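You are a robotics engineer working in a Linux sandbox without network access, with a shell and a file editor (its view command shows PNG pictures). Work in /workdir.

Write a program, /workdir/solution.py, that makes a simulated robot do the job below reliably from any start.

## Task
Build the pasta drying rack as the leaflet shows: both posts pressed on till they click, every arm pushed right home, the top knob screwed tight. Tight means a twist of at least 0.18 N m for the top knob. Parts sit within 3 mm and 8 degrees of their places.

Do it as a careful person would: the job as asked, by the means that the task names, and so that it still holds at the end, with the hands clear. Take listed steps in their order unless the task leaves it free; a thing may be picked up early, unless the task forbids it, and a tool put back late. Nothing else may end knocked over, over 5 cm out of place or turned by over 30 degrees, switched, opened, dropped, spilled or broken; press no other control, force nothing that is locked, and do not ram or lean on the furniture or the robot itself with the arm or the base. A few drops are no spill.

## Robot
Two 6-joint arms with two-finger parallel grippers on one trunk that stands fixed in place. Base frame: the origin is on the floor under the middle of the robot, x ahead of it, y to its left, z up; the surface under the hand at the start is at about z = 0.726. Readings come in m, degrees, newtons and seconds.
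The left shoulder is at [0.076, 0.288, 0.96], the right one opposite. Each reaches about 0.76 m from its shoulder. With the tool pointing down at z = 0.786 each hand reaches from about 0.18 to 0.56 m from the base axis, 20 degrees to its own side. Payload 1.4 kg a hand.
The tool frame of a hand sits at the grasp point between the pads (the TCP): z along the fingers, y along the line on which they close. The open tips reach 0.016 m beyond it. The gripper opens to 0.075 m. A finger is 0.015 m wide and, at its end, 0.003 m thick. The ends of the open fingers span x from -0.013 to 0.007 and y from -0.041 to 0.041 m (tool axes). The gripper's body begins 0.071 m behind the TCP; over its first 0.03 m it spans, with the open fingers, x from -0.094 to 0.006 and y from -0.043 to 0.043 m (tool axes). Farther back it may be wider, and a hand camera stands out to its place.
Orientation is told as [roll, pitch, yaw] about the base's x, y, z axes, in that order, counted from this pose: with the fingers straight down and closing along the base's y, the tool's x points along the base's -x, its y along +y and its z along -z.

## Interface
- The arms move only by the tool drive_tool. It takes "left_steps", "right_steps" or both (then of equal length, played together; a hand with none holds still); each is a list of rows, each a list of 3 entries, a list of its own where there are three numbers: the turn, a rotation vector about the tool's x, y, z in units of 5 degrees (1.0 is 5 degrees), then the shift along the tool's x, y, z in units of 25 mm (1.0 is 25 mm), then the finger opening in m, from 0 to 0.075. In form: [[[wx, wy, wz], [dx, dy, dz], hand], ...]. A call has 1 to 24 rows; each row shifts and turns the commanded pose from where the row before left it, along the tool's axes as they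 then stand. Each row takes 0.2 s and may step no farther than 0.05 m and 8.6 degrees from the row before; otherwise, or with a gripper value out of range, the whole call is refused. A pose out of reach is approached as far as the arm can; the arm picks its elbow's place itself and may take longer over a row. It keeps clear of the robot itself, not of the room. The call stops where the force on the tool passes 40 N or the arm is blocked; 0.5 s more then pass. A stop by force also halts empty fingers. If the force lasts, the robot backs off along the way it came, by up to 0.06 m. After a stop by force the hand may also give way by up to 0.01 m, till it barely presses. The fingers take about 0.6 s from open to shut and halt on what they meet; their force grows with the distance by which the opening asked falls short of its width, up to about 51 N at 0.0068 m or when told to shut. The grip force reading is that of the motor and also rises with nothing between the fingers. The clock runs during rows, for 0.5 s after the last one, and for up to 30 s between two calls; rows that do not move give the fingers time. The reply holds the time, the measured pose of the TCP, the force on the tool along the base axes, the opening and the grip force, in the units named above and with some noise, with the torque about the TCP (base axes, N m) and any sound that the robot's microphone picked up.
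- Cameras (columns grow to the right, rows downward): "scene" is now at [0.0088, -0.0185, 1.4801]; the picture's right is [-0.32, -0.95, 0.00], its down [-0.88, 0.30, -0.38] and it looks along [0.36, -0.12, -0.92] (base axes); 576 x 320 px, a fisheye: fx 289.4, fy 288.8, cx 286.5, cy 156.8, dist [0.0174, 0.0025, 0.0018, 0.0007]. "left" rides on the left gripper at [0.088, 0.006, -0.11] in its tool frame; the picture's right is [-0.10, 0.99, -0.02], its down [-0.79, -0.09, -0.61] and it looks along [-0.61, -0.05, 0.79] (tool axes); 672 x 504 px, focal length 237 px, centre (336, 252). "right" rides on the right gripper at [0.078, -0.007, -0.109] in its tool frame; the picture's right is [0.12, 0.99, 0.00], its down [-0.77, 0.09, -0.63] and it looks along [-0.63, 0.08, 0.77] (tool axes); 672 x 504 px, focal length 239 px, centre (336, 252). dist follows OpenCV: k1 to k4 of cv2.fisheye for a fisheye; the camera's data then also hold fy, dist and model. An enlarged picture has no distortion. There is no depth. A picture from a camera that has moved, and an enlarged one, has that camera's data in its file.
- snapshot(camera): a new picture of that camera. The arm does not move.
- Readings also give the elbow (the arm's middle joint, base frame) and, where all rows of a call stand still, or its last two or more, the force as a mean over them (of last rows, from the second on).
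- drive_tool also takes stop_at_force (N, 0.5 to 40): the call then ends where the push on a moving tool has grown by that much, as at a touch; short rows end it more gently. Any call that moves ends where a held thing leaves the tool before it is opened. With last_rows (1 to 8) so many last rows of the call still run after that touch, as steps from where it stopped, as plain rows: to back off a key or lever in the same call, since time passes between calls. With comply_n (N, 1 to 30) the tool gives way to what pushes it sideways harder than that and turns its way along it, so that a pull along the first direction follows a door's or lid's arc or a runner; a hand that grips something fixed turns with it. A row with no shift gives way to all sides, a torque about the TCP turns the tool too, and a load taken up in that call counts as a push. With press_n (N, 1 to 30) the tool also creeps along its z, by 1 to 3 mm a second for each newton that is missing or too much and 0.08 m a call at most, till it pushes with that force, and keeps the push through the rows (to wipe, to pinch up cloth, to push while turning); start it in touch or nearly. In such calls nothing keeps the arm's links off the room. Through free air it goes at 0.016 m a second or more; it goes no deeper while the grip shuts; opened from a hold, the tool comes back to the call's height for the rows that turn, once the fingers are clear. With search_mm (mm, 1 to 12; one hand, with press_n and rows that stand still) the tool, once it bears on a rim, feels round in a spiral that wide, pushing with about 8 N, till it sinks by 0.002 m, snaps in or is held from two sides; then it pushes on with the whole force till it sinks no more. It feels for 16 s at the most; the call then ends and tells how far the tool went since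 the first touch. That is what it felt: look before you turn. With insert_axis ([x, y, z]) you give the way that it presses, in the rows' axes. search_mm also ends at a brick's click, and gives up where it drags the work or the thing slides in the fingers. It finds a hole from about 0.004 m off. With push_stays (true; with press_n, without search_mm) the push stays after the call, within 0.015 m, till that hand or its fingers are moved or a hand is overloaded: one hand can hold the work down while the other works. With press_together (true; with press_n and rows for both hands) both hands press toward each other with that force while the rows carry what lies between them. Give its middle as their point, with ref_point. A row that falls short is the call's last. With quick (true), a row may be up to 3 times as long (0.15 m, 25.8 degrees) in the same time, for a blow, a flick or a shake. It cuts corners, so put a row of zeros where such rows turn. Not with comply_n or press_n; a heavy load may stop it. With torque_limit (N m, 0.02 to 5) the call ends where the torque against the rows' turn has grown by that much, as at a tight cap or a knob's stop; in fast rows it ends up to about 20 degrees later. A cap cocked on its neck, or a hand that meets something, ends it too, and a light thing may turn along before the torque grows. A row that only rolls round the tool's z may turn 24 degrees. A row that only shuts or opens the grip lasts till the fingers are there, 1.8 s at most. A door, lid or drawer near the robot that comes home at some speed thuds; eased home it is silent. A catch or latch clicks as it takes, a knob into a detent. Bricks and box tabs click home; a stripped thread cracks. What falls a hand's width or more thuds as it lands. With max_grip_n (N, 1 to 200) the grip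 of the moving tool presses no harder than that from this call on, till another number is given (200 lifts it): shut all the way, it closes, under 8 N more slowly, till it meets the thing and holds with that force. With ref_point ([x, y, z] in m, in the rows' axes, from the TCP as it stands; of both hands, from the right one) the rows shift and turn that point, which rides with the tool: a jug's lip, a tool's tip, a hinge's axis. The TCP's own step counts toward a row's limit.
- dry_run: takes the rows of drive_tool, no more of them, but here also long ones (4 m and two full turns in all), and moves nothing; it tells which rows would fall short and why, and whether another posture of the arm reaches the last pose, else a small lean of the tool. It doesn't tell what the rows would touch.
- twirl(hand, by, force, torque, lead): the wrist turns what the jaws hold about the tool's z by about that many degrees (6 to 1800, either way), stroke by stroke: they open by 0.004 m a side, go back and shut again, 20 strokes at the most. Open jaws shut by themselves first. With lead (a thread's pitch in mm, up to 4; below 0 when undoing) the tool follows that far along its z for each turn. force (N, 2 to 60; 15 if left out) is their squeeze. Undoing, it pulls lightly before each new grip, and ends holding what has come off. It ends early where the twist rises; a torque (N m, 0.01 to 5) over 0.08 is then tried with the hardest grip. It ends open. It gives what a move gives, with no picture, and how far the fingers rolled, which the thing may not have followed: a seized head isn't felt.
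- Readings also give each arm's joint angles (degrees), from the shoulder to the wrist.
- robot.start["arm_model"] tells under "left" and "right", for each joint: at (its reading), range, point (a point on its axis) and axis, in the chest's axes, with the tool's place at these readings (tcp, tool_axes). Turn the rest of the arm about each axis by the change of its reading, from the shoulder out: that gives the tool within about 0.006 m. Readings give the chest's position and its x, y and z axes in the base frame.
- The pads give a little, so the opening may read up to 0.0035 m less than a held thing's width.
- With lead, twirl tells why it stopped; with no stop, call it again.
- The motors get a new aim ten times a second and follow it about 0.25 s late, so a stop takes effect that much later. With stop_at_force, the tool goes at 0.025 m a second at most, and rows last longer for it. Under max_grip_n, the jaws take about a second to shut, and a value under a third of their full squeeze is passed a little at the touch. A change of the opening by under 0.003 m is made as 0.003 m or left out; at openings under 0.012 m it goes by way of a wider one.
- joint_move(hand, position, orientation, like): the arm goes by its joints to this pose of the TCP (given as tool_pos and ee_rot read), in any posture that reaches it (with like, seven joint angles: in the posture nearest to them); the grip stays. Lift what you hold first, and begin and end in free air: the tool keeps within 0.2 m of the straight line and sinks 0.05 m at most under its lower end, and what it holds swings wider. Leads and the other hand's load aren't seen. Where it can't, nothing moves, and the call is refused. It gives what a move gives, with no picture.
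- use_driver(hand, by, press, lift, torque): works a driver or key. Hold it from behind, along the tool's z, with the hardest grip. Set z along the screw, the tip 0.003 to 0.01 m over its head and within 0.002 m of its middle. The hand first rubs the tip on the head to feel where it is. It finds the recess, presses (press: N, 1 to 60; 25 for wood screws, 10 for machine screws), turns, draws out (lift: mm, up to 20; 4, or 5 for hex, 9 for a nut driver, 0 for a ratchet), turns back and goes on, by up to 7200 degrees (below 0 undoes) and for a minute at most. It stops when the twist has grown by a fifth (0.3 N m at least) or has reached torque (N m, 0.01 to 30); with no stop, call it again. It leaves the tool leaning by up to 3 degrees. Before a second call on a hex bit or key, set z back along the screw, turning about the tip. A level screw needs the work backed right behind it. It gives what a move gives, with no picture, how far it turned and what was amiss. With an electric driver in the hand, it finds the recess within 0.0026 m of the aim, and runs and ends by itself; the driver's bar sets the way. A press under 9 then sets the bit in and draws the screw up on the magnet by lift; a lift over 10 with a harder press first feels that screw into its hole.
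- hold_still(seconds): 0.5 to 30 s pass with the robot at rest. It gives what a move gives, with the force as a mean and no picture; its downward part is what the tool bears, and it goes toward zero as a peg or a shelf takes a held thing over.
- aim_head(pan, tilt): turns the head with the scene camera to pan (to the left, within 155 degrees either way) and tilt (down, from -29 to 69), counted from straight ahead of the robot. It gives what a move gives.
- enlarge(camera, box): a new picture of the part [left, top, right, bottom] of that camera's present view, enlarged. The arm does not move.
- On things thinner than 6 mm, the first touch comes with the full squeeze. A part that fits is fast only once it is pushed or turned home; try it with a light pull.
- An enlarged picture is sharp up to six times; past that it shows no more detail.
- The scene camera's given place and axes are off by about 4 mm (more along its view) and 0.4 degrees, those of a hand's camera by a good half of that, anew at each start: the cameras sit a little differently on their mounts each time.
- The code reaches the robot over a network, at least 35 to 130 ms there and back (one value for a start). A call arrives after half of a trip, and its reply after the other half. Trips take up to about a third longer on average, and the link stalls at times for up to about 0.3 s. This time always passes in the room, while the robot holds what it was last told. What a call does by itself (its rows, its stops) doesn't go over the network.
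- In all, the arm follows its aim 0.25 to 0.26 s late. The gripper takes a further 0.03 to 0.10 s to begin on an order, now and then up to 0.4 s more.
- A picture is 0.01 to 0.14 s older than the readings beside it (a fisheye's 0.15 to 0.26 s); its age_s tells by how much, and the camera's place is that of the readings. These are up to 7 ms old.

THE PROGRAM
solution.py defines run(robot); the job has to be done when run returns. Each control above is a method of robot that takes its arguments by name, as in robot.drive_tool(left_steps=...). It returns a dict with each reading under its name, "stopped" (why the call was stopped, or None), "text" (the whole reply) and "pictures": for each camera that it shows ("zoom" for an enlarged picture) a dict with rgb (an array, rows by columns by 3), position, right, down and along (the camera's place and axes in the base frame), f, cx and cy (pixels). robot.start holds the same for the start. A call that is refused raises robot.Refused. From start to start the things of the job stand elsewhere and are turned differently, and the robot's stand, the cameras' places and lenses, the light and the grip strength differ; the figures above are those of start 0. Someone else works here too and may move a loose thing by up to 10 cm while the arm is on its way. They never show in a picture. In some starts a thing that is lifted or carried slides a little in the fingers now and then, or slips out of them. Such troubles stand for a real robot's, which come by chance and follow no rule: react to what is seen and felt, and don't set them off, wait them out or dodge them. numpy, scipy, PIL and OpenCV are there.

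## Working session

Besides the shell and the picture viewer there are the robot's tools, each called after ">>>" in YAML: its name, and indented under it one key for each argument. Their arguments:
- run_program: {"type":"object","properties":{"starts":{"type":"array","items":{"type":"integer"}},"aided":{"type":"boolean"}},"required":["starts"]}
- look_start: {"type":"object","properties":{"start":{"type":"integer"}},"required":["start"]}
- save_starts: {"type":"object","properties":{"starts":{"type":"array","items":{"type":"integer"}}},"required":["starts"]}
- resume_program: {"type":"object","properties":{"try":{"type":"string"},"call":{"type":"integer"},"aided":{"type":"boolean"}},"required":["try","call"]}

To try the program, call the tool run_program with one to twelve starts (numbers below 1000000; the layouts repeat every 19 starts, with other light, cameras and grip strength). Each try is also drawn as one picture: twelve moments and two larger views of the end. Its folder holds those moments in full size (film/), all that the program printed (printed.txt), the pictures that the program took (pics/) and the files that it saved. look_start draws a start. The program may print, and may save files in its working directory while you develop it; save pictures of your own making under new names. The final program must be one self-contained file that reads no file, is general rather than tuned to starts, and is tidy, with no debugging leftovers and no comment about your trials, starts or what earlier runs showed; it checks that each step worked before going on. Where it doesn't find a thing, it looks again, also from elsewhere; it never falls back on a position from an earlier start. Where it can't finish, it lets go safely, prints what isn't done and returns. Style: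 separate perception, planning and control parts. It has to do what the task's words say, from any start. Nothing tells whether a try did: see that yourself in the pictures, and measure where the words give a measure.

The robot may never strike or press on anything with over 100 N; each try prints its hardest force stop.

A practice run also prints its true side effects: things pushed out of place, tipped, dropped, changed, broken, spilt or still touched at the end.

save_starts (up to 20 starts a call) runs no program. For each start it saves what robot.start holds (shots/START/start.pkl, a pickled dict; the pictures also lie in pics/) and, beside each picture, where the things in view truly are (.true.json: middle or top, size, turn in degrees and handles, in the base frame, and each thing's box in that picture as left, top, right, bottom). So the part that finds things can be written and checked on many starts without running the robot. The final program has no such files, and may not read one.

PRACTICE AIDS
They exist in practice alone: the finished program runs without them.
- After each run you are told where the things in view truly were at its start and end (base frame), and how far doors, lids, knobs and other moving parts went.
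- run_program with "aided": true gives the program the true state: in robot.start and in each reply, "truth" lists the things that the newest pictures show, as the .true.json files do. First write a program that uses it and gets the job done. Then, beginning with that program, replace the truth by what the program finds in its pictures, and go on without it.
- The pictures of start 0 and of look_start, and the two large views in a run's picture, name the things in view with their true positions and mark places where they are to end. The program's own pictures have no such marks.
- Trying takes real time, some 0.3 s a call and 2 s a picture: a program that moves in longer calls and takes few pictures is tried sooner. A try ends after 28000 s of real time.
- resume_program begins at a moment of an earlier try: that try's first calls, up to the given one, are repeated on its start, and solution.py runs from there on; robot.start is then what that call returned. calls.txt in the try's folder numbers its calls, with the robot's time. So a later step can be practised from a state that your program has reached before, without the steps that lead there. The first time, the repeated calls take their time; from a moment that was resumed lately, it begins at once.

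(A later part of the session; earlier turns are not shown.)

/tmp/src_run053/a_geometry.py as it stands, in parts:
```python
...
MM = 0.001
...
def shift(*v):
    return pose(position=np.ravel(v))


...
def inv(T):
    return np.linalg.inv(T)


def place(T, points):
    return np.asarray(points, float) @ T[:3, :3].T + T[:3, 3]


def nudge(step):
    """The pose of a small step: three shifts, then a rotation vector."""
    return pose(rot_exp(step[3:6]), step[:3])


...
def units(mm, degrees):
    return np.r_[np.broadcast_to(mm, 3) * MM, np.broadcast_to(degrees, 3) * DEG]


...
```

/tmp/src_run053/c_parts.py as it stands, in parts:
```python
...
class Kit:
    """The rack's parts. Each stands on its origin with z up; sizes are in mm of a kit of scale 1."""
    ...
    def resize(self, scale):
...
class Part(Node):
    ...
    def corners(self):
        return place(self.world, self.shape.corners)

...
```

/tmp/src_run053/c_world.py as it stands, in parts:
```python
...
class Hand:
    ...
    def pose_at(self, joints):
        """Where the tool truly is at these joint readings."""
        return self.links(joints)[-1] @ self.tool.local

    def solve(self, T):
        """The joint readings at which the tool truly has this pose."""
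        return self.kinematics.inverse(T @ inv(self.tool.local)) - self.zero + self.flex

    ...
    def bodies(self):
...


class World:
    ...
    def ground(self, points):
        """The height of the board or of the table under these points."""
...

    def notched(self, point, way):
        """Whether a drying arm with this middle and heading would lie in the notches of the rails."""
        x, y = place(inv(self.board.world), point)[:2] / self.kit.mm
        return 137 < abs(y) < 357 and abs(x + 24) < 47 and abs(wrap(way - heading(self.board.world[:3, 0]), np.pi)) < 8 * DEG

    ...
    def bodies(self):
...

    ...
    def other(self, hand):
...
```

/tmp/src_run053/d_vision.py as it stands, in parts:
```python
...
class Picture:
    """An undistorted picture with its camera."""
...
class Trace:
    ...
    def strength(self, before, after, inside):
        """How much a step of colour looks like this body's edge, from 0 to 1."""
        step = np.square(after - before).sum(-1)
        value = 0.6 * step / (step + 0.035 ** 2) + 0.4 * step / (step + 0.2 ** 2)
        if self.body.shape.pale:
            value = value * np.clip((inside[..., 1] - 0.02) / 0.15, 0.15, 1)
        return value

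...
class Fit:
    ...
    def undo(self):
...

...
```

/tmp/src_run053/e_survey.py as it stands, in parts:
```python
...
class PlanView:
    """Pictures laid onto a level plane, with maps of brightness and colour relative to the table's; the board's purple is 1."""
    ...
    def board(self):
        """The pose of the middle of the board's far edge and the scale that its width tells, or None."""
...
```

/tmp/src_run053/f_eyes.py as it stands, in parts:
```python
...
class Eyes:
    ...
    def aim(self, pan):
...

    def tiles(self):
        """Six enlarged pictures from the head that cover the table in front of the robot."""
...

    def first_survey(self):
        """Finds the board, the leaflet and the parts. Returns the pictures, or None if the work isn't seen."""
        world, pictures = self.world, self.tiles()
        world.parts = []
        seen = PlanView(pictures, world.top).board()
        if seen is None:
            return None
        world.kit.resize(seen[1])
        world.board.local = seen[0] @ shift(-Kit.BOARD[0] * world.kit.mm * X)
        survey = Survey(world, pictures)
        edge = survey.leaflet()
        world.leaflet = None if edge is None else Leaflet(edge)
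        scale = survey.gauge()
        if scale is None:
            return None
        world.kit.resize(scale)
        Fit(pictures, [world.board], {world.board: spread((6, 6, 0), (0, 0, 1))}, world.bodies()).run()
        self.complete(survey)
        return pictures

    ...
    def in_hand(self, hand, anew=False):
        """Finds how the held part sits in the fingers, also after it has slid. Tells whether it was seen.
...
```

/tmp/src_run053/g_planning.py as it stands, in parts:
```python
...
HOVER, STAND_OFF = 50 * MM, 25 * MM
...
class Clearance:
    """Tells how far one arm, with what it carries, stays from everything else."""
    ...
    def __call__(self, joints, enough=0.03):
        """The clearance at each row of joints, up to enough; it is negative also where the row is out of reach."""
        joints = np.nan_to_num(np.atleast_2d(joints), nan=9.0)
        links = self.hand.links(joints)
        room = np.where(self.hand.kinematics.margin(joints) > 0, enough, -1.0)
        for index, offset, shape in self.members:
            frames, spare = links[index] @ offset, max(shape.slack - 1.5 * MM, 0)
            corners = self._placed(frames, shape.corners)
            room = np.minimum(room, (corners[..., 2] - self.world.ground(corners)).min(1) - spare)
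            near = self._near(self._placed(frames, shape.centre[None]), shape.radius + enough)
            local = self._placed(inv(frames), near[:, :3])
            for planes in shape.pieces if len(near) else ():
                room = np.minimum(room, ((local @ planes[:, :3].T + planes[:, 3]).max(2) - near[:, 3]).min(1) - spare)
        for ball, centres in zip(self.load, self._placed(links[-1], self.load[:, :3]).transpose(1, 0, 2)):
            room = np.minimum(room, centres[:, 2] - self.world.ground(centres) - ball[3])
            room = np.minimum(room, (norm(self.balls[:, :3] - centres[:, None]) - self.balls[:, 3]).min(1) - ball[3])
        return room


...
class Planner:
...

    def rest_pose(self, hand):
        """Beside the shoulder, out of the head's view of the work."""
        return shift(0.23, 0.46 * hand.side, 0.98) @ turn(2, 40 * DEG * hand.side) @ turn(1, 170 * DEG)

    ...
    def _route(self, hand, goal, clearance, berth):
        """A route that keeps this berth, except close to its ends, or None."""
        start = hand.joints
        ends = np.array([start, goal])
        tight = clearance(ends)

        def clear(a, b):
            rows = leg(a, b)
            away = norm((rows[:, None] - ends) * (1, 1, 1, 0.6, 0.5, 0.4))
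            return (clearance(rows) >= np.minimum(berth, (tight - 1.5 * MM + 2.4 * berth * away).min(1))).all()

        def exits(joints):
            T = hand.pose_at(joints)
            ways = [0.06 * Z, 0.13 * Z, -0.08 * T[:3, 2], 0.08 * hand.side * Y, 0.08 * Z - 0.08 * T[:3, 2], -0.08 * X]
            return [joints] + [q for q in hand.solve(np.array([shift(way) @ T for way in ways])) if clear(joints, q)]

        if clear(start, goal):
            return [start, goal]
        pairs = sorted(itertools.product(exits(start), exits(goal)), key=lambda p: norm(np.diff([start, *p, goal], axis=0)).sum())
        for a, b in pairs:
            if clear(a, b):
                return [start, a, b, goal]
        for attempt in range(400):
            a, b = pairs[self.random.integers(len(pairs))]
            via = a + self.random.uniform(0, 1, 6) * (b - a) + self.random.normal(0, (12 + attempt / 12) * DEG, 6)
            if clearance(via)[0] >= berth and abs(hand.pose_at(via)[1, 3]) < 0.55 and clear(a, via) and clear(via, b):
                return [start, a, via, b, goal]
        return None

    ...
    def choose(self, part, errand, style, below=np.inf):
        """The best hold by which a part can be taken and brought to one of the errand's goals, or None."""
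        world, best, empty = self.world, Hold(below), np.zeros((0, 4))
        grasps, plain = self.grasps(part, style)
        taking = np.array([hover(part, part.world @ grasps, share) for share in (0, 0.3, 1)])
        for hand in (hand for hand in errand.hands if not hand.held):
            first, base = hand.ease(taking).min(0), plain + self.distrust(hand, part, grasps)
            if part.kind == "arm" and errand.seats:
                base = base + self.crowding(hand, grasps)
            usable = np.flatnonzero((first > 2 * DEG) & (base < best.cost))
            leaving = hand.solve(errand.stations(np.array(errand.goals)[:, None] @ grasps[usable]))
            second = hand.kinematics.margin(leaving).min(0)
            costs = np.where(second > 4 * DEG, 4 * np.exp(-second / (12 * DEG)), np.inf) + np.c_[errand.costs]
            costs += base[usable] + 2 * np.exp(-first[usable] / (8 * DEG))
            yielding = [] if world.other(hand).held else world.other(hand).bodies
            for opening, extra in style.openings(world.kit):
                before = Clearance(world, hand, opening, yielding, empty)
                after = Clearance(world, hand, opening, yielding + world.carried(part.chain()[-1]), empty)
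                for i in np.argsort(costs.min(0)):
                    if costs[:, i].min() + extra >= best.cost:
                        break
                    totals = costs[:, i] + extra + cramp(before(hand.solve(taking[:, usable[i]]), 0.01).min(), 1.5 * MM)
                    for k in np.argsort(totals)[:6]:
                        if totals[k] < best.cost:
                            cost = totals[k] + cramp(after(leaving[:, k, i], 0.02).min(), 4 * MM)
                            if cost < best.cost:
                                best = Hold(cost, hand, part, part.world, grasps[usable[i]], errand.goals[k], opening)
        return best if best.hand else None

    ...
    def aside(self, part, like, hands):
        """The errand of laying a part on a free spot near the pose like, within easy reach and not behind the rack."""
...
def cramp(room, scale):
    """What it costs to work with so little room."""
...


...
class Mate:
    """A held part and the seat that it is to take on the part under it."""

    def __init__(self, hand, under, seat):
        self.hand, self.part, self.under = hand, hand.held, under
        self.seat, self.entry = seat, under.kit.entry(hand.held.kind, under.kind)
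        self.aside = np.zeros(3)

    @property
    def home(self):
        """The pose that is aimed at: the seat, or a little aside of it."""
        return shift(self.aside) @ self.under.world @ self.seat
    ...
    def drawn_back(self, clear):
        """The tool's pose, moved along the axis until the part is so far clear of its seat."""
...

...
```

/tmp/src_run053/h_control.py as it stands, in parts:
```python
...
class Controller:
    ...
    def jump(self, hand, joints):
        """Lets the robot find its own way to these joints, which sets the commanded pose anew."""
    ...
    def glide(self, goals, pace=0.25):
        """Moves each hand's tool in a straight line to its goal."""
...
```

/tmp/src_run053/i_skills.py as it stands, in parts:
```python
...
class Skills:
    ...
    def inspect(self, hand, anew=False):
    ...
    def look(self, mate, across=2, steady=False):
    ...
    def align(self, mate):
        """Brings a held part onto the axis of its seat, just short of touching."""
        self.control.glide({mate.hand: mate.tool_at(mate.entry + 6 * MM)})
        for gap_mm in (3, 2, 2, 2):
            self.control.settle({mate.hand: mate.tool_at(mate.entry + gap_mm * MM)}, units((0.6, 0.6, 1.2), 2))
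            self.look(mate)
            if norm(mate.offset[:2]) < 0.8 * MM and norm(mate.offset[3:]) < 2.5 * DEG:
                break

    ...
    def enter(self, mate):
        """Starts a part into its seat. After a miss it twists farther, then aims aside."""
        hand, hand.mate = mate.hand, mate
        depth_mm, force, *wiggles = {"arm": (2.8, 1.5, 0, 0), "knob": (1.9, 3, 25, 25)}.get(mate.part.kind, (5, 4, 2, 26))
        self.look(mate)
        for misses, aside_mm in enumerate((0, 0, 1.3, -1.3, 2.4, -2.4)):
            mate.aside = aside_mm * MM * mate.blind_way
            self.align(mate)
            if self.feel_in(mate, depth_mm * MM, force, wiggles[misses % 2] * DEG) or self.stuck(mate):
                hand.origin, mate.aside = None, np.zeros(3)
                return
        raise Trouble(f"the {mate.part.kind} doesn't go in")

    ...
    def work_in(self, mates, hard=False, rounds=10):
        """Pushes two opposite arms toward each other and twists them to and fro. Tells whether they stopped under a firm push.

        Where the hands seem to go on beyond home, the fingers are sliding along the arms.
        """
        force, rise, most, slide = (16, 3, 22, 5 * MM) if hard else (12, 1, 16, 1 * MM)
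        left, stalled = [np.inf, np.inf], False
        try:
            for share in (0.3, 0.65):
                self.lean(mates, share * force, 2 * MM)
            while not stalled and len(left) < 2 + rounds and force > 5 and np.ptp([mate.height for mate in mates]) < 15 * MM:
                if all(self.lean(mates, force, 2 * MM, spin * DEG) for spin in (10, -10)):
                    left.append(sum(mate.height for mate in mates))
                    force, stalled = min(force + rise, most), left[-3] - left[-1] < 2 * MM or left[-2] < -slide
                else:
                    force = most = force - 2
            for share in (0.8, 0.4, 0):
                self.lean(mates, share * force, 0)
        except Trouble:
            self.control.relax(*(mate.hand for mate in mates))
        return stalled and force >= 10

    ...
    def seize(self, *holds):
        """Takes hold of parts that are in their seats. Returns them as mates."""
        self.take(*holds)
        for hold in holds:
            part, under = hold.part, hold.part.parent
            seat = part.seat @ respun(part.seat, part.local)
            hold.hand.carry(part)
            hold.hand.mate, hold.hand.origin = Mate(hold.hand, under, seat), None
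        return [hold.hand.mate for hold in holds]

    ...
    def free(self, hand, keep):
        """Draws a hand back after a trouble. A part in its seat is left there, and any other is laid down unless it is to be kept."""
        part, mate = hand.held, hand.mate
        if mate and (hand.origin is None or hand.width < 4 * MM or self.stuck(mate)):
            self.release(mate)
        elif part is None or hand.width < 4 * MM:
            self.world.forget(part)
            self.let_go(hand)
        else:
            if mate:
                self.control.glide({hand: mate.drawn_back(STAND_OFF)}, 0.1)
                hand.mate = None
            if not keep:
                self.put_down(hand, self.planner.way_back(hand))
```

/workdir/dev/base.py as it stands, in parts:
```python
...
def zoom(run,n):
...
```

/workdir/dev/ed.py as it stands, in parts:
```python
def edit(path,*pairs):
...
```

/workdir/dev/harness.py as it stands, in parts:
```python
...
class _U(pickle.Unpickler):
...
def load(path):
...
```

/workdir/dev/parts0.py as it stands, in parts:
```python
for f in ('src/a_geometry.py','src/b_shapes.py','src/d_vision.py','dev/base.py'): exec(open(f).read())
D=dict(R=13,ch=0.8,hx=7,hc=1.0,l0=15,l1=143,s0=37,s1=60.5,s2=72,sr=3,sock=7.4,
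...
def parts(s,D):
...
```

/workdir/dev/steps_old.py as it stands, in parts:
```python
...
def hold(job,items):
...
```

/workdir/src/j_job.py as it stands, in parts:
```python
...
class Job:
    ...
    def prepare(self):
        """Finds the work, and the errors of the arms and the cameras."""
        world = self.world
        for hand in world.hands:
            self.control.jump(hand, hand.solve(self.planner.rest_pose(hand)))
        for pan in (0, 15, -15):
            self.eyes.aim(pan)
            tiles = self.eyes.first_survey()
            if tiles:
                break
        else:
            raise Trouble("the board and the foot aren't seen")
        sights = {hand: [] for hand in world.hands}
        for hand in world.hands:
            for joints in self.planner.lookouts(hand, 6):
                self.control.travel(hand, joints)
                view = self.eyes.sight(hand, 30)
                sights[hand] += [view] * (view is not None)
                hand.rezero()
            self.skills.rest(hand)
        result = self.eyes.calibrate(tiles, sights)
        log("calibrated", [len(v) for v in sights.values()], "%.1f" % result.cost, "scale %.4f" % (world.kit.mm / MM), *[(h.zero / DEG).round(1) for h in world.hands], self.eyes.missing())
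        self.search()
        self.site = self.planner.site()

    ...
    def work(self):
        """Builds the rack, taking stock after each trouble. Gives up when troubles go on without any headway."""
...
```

View /workdir/view/a.png

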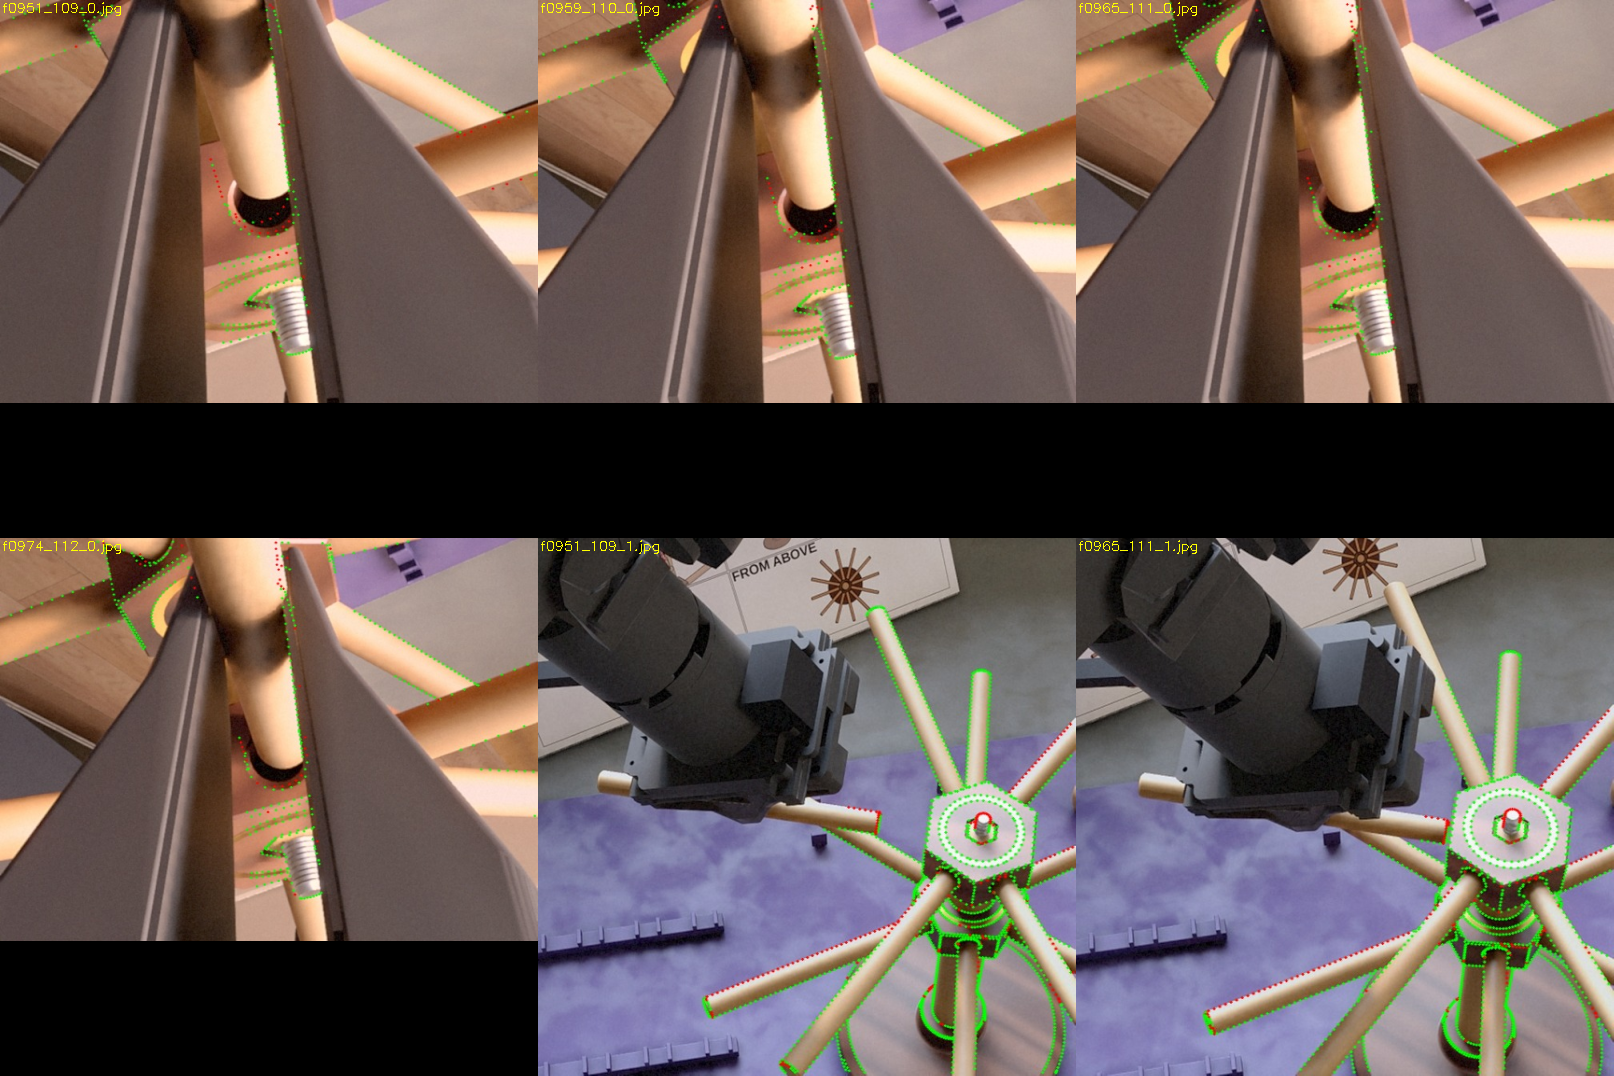

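```bash
cd /workdir && cat > /tmp/e1.py <<'EOF'
exec(open('dev/ed.py').read())
edit('src/d_vision.py',
'''        """How much a step of colour looks like this body's edge, from 0 to 1."""
''','''        """How much a step of colour looks like this body's edge, from 0 to 1.

        Pale wood is warm in colour, less so where it glints, and it isn't black as seen by the hand that holds it.
        """
''',
'''            value = value * np.clip((inside[..., 1] - 0.02) / 0.15, 0.15, 1)
''','''            light, warm = inside[..., 0], inside[..., 1]
            wood = (warm - 0.02 + 0.35 * np.maximum(light - 5, 0)) / 0.15
            if self.body.parent and self.body.parent is self.picture.camera.parent:
                wood = np.minimum(wood, (light - 3.75) / 0.4)
            value = value * np.clip(wood, 0.15, 1)
''')
edit('src/c_world.py',
'''    def notched(self''','''    def elbow_room(self, points):
        """How far these points lie inside the space that is taken to be free of walls: before the robot, or about the board."""
        beside_board = np.abs(place(inv(self.board.world), points)[..., 1]) - Kit.BOARD[1] * MM
        return np.maximum(0.5 - np.abs(points[..., 1]), 0.21 - beside_board)

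    def notched(self''')
edit('src/g_planning.py',
'''            room = np.minimum(room, (corners[..., 2] - self.world.ground(corners)).min(1) - spare)
''','''            free = np.minimum(corners[..., 2] - self.world.ground(corners), self.world.elbow_room(corners))
            room = np.minimum(room, free.min(1) - spare)
''',
'''    def rest_pose(self, hand):
        """Beside the shoulder, out of the head's view of the work."""
        return shift(0.23, 0.46 * hand.side, 0.98) @''','''    def rest_pose(self, hand, outward=0.08):
        """Beside the shoulder, and up to so much farther out of the head's view of the work as there is room for."""
        outward = np.clip(self.world.elbow_room(np.array([0.28, 0.5 * hand.side, 0])), 0, outward)
        return shift(0.23, (0.38 + outward) * hand.side, 0.98) @''',
'''            yielding = [] if world.other(hand).held else world.other(hand).bodies
''','''            yielding = [] if world.other(hand).held else world.other(hand).bodies
            shut = Clearance(world, hand, style.width * world.kit.mm, yielding + world.parts, empty)
''',
'''                    totals = costs[:, i] + extra + cramp(before(hand.solve(taking[:, usable[i]]), 0.01).min(), 1.5 * MM)
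''','''                    joints = hand.solve(taking[:, usable[i]])
                    totals = costs[:, i] + extra + cramp(min(*before(joints, 0.01), *shut(joints[0], 0.01)), 1.5 * MM)
''',
''' and abs(hand.pose_at(via)[1, 3]) < 0.55 and''',''' and''')
edit('src/f_eyes.py',
'''    def first_survey(self):
        """Finds the board, the leaflet and the parts. Returns the pictures, or None if the work isn't seen."""
        world, pictures = self.world, self.tiles()
        world.parts = []
        seen = PlanView(pictures, world.top).board()
        if seen is None:
            return None
        world.kit.resize(seen[1])
        world.board.local = seen[0] @ shift(-Kit.BOARD[0] * world.kit.mm * X)
''','''    def find_board(self, pictures):
        """Finds roughly where the board lies. Tells whether it is seen."""
        world = self.world
        seen = PlanView(pictures, world.top).board()
        if seen:
            world.kit.resize(seen[1])
            world.board.local = seen[0] @ shift(-Kit.BOARD[0] * world.kit.mm * X)
        return seen is not None

    def first_survey(self):
        """Finds the board, the leaflet and the parts. Returns the pictures, or None if the work isn't seen."""
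        world, pictures = self.world, self.tiles()
        world.parts = []
        if not self.find_board(pictures):
            return None
''')
edit('src/j_job.py',
'''        for hand in world.hands:
            self.control.jump(hand, hand.solve(self.planner.rest_pose(hand)))
        for pan in (0, 15, -15):
''','''        for hand in world.hands:
            self.control.jump(hand, hand.solve(self.planner.rest_pose(hand, 0)))
        self.eyes.aim(0)
        self.eyes.find_board(self.eyes.tiles())
        for hand in world.hands:
            self.control.jump(hand, hand.solve(self.planner.rest_pose(hand)))
        for pan in (0, 15, -15):
''')
EOF
python /tmp/e1.py; cat dev/s3.py dev/s4.py | head -70; sed -n 38,50p dev/base.py
cat > dev/q4.py <<'EOF'
exec(open('dev/ld.py').read())
import json
f=sorted(glob.glob('runs/053_start246/k0951_*'))[-1]
fit,w=_U(open(f,'rb')).load(); part=fit.bodies[-1]; fit.undo(); hand=w.hands[0]
part.local=part.local@inv(nudge(np.array([-4,0.8,1.4,0.5,1.1,0.1])*units(1,1)))
job=load('053_start246/end'); job.eyes.world=w
ns=iter((945,946))
def shoot(h,*a):
    z=zoom('053_start246',next(ns)); return Picture(z,h.camera if h else w.scene)
job.eyes.shoot=shoot; log=print
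print(job.eyes.in_hand(hand))
EOF
python dev/q4.py
```

```text
exec(open('/workdir/dev/mock.py').read().split("if __name__")[0])
ims=[]
for s in map(int,sys.argv[1:]):
    L=pickle.load(open(glob.glob(f'runs/00[78]_start{s if s!=1 else 20}/log.pkl')[0],'rb'));t0=time.time()
    m=Mock();m.start=pickle.load(open(f'shots/{s%19}/start.pkl','rb'));job=DEV['job']=Job(Proxy(m));w=job.world
    w.head.local=campose(L[2]);job.eyes.tiles=lambda:[Picture(c,w.scene) for c in L[2:]]
    for h in w.hands:
        q=h.solve(job.planner.rest_pose(h));m.st[h.name]={'T':job.planner.rest_pose(h),'q':q,'w':0.075};h.aim=m.st[h.name]['T']
    for h in w.hands: h.update(m.reply())
    job.eyes.first_survey();del job.eyes.tiles
    with open(f'worlds/{s}.pkl','wb') as f: _P(f).dump((0,job))
    print(s,'s%.3f'%(w.kit.mm/MM),job.eyes.missing(),*['%s %.2f'%(k[:5],min([p.share for p in w.loose(k)],default=0)) for k in Kit.COUNT],'%.0fs'%(time.time()-t0),[int(angle_between(p.world[:3,2],Z)/DEG) for p in w.parts if p.kind in('hub','knob','short post')],flush=True)
    p=Picture(L[1],Node(campose(L[1])));f=Fit([p],w.parts+[w.board],{w.board:spread(1,1)});f._trace();im=draw(f,p,up=1.3)
    ims.append(im[200:570])
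sheet(ims,3,sc=0.65,name=os.environ.get('O','view/a.png'))
# offline first survey on a run's tiles
exec(open('/workdir/dev/mock.py').read().split("if __name__")[0])
def setup(name):
    d=glob.glob('runs/*%s'%name)[0];old=load(d[5:]+'/end')
    P=[loadpic(f[:-4]) for f in sorted(glob.glob(d+'/pics/0[0-9][0-9]_zoom.png'))[:6]]
    m=Mock();m.start=old.link.start;job=DEV['job']=Job(Proxy(m));w=job.world
    for h in w.hands:
        T=job.planner.rest_pose(h);m.st[h.name]={'T':T,'q':h.kinematics.inverse(T),'w':0.075};h.aim=T
    for h in w.hands: h.update(m.reply())
    w.head.local=campose(P[0]);job.eyes.tiles=lambda:[Picture(c,w.scene) for c in P]
    return job,w,old
if __name__=='__main__':
  for name in sys.argv[1:]:
    job,w,old=setup(name);t0=time.time();r=job.eyes.first_survey()
    print(name,r is not None,'s%.3f'%(w.kit.mm/MM),job.eyes.missing(),*['%s %.2f'%(k[:5],min([p.share for p in w.loose(k)],default=0)) for k in Kit.COUNT],'%.0fs'%(time.time()-t0),w.leaflet is not None,flush=True)
    "the picture that call n of a run took"
    import glob
    d=glob.glob('/workdir/runs/'+run)[0]
    calls=[int(l.split()[0]) for l in open(d+'/calls.txt') if 'enlarge' in l]
    fs=sorted(glob.glob(d+'/pics/*_zoom.png'),key=lambda f:int(f.split('/')[-1].split('_')[0]))
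    return loadpic(fs[calls.index(n)][:-4])
in hand arm 0.88 [-0.7 -0.9  1.7 -0.2 -0.4 -0.3]
True
```

```bash
cd /workdir && cat > /tmp/e1.py <<'EOF'
exec(open('dev/ed.py').read())
edit('src/i_skills.py',
'''After a miss it twists farther, then aims aside."""''','''After a miss it draws back for a fresh look and twists farther; then it aims aside."""''',
'''        self.look(mate)
        for misses, aside_mm in enumerate((0, 0, 1.3, -1.3, 2.4, -2.4)):
''','''        for misses, aside_mm in enumerate((0, 0, 1.3, -1.3, 2.4, -2.4)):
            self.look(mate)
''',
'''                hand.origin, mate.aside = None, np.zeros(3)
                return
''','''                mate.aside, mate.borne = np.zeros(3), mate.part.kind != "arm"
                return
            self.control.glide({hand: mate.drawn_back(STAND_OFF)})
            self.inspect(hand)
''',
'''        left, stalled = [np.inf, np.inf], False
''','''        left, stalled = [np.inf, np.inf], False
        for mate in mates:
            mate.borne = True
''',
'''hold.hand.mate, hold.hand.origin = Mate(hold.hand, under, seat), None''','''hold.hand.mate = Mate(hold.hand, under, seat, True)''',
'''(hand.origin is None or''','''(mate.borne or''')
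edit('src/g_planning.py',
'''    """A held part and the seat that it is to take on the part under it."""

    def __init__(self, hand, under, seat):''','''    """A held part and the seat that it is to take on the part under it; borne tells that it would stay there if let go."""

    def __init__(self, hand, under, seat, borne=False):''',
'''        self.aside = np.zeros(3)
''','''        self.aside, self.borne = np.zeros(3), borne
''')
EOF
python /tmp/e1.py; grep -n "origin" src/*.py | cut -c1-150; echo 'Mate.borne=True' >> dev/steps.py; cat dev/mock.py | head -80; cat dev/u.py
(python dev/s4.py 053_start228 053_start229 053_start230 053_start232 053_start233 053_start235 051_start212 051_start215 051_start219 > /tmp/s4a.txt 2>&1 &  python dev/s4.py 053_start236 053_start237 053_start241 053_start243 053_start244 053_start246 051_start220 051_start221 051_start223 051_start226 > /tmp/s4b.txt 2>&1; wait); cat /tmp/s4a.txt /tmp/s4b.txt
```

```text
src/c_parts.py:26:    """The rack's parts. Each stands on its origin with z up; sizes are in mm of a kit of scale 1."""
src/c_world.py:35:        self.held = self.origin = self.mate = None
src/c_world.py:89:        self.held, self.origin = part, part.world
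src/g_planning.py:311:            for errand in (Errand([hand], [hand.origin], HOVER * Z), self.aside(hand.held, hand.origin, [hand])):
src/g_planning.py:353:    def __init__(self, cost, hand=None, part=None, origin=None, grasp=None, goal=None, opening=None):
src/g_planning.py:354:        self.cost, self.hand, self.part, self.origin = cost, hand, part, origin
src/i_skills.py:33:            hold.part.world, hold.hand.opening = hold.origin, hold.opening
src/i_skills.py:34:            self.move(hold.hand, hover(hold.part, hold.origin @ hold.grasp))
src/i_skills.py:42:            goals[hold.hand] = part.world @ (np.eye(4) if part.kind == "hub" else respun(part.world, hold.origin)) @ hold.grasp
# smoke test of dev/t.py on a kinematic stand-in with blank pictures
exec(open('/workdir/dev/ld.py').read())
class Mock:
    class Refused(Exception): pass
    def __init__(s): s.start=pickle.load(open('/workdir/shots/0/start.pkl','rb'));s.t=0;s.st={}
    def state(s,h): return s.st.setdefault(h.name,{'T':h.aim if h.aim is not None else h.reading,'q':h.joints,'w':h.width})
    def reply(s,**x):
        r={'stopped':None,'text':'','time_s':s.t,'chest position':[0,0,.96],'chest axes':np.eye(3)}
        for h in DEV['job'].world.hands:
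            z=s.state(h);T=h.kinematics.forward(z['q']);n=h.name
            r.update({n+'_tool_pos':T[:3,3],n+'_ee_rot':rpy_of(T),n+'_force':[0,0,0],n+'_ft_torque':[0,0,0],n+'_width':z['w'],n+'_grip_force':0,n+'_joint angles':np.insert(z['q']/DEG,2,0)})
        return {**r,**x}
    def follow(s,h):
        z=s.state(h);c=h.kinematics.inverse(z['T']);assert not np.isnan(c).any(),'out of reach'
        lead=DEV['job'].control.lead
        z['q']=np.clip(z['q'],c-lead(h,c,1),c-lead(h,c,-1))
    def drive_tool(s,**k):
        for h in DEV['job'].world.hands:
            z=s.state(h)
            for w,d,g in k.get(h.name+'_steps',[]):
                assert norm(w)*5<8.6 and norm(d)*25<50
                z['T']=z['T']@nudge(np.r_[np.array(d)*.025,np.array(w)*5*DEG]);s.follow(h);z['w']=max(g,DEV.get('width',0.01));s.t+=0.2
        s.t+=0.5;return s.reply()
    def joint_move(s,hand,position,orientation,like=None):
        h=DEV['job'].world.hands[hand=='right'];s.state(h)['T']=TP(position,orientation);s.follow(h);return s.reply()
    def enlarge(s,camera,box):
        T=DEV['job'].world.head.world
        return {'pictures':{'zoom':dict(rgb=np.zeros((504,672,3),np.uint8),f=500.,cx=336,cy=252,position=T[:3,3],right=T[:3,0],down=T[:3,1],along=T[:3,2])}}
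    def __getattr__(s,n): return lambda **k:s.reply()
if __name__=='__main__':
    os.makedirs('/tmp/mock',exist_ok=True);os.chdir('/tmp/mock');os.system('rm -f *')
    f='/workdir/'+(sys.argv[1] if len(sys.argv)>1 else 'dev/t.py');exec(compile(open(f).read(),f,'exec'));DEV['mock']=1
    Eyes.ENOUGH=-1;Eyes._needed=lambda *a:-1;Part.clicked=property(lambda s:True,lambda s,v:None);Skills.grips=lambda *a:True;Fit.run=lambda s,*a,**k:s;Controller.STIFFNESS0=Controller.STIFFNESS
    _p=Controller.press;Controller.press=lambda s,g,l:_p(s,g,{h:0*v for h,v in l.items()})
    _t=Skills.take;Skills.take=lambda s,*h:(DEV.update(width=CARRYING[h[0].part.kind].width*s.world.kit.mm-0.0015),_t(s,*h))
    run(Mock())
def run(robot):
    Proxy(robot);job=load('051_start212/hub3');CARRYING['arm'].depths=(2,)
    job.fill([p for p in job.world.rack if p.kind=='hub'][0]);say('undone:',job.undone())
053_start228 True s0.991 {} foot 0.92 long  0.92 hub 0.79 arm 0.97 short 0.83 knob 0.94 14s True
053_start229 True s1.017 {} foot 0.93 long  0.92 hub 0.83 arm 0.97 short 0.86 knob 0.96 14s True
053_start230 True s0.988 {} foot 0.90 long  0.92 hub 0.85 arm 0.97 short 0.84 knob 0.87 9s True
053_start232 True s1.019 {} foot 0.90 long  0.93 hub 0.85 arm 0.96 short 0.72 knob 0.96 11s True
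053_start233 True s0.979 {} foot 0.93 long  0.92 hub 0.89 arm 0.98 short 0.79 knob 0.94 11s True
053_start235 True s1.049 {} foot 0.85 long  0.94 hub 0.83 arm 0.97 short 0.82 knob 0.95 23s True
051_start212 True s1.059 {} foot 0.93 long  0.90 hub 0.78 arm 0.83 short 0.86 knob 0.97 9s True
051_start215 True s1.047 {} foot 0.90 long  0.92 hub 0.86 arm 0.96 short 0.81 knob 0.92 8s True
051_start219 True s1.008 {} foot 0.92 long  0.93 hub 0.78 arm 0.97 short 0.79 knob 0.93 24s True
053_start236 True s0.985 {} foot 0.90 long  0.93 hub 0.84 arm 0.95 short 0.81 knob 0.98 11s True
053_start237 True s1.051 {} foot 0.93 long  0.90 hub 0.86 arm 0.97 short 0.76 knob 0.92 31s True
053_start241 True s1.014 {} foot 0.90 long  0.95 hub 0.89 arm 0.98 short 0.88 knob 0.91 15s True
053_start243 True s1.048 {} foot 0.94 long  0.94 hub 0.80 arm 0.95 short 0.79 knob 0.90 14s True
053_start244 True s1.050 {} foot 0.88 long  0.94 hub 0.82 arm 0.96 short 0.84 knob 0.97 24s True
053_start246 True s1.044 {} foot 0.93 long  0.93 hub 0.88 arm 0.97 short 0.84 knob 0.90 18s True
051_start220 True s1.031 {} foot 0.93 long  0.90 hub 0.85 arm 0.97 short 0.92 knob 0.92 22s True
051_start221 True s1.073 {} foot 0.91 long  0.94 hub 0.89 arm 0.97 short 0.80 knob 0.90 23s True
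051_start223 True s1.017 {} foot 0.92 long  0.91 hub 0.83 arm 0.95 short 0.82 knob 0.93 17s True
051_start226 True s1.003 {} foot 0.91 long  0.92 hub 0.83 arm 0.97 short 0.73 knob 0.96 27s True
```

```bash
cd /workdir && ls && ls src dev runs | head -120 && wc -l src/*
```

```text
__pycache__
dev
pics
runs
shots
solution.py
src
start0
view
worlds
dev:
a1.py
base.py
c1.py
c2.py
c3.py
cal1.pkl
ed.py
f1.py
f2.py
f3.py
g1.py
harness.py
jl.py
k1.py
k2.py
k3.py
k4.py
k5.py
k6.py
ld.py
lg
m1.py
mk
mock.py
montage.py
mz.py
ortho.py
p1.py
p2.py
p3.py
parts0.py
q.py
q1.py
q2.py
q3.py
q4.py
r1.py
r2.py
r3.py
r4.py
refine.py
s0.py
s1.py
s2.py
s3.py
s4.py
steps.py
steps_old.py
t.py
t1.py
t2.py
u.py
v.py
w1.py
w2.py
w3.py
w4.py
w5.py
w6.py
w7.py
w8.py

runs:
002_start1
003_start1
004_start1
005_start1
006_start1
007_start0
007_start13
007_start15
007_start19
007_start2
007_start20
007_start21
007_start5
007_start9
008_start10
008_start11
008_start12
008_start14
008_start16
008_start17
008_start18
008_start3
008_start4
008_start6
008_start7
008_start8
009_start1
010_start1
011_start0
012_start0
013_start0
014_start0
015_start0
016_start0
017_start0
018_start0
019_start0
020_start0
021_start0
022_start0
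023_start0
024_start0
025_start0
026_start0
027_start0
028_start0
029_start0
030_start0
031_start0
032_start0
033_start0
034_start0
035_start0
036_start0
037_start0
038_start0
   213 src/a_geometry.py
   104 src/b_shapes.py
   170 src/c_parts.py
   199 src/c_world.py
   251 src/d_vision.py
   234 src/e_survey.py
   311 src/f_eyes.py
   438 src/g_planning.py
   203 src/h_control.py
   361 src/i_skills.py
   268 src/j_job.py
  2752 total
```

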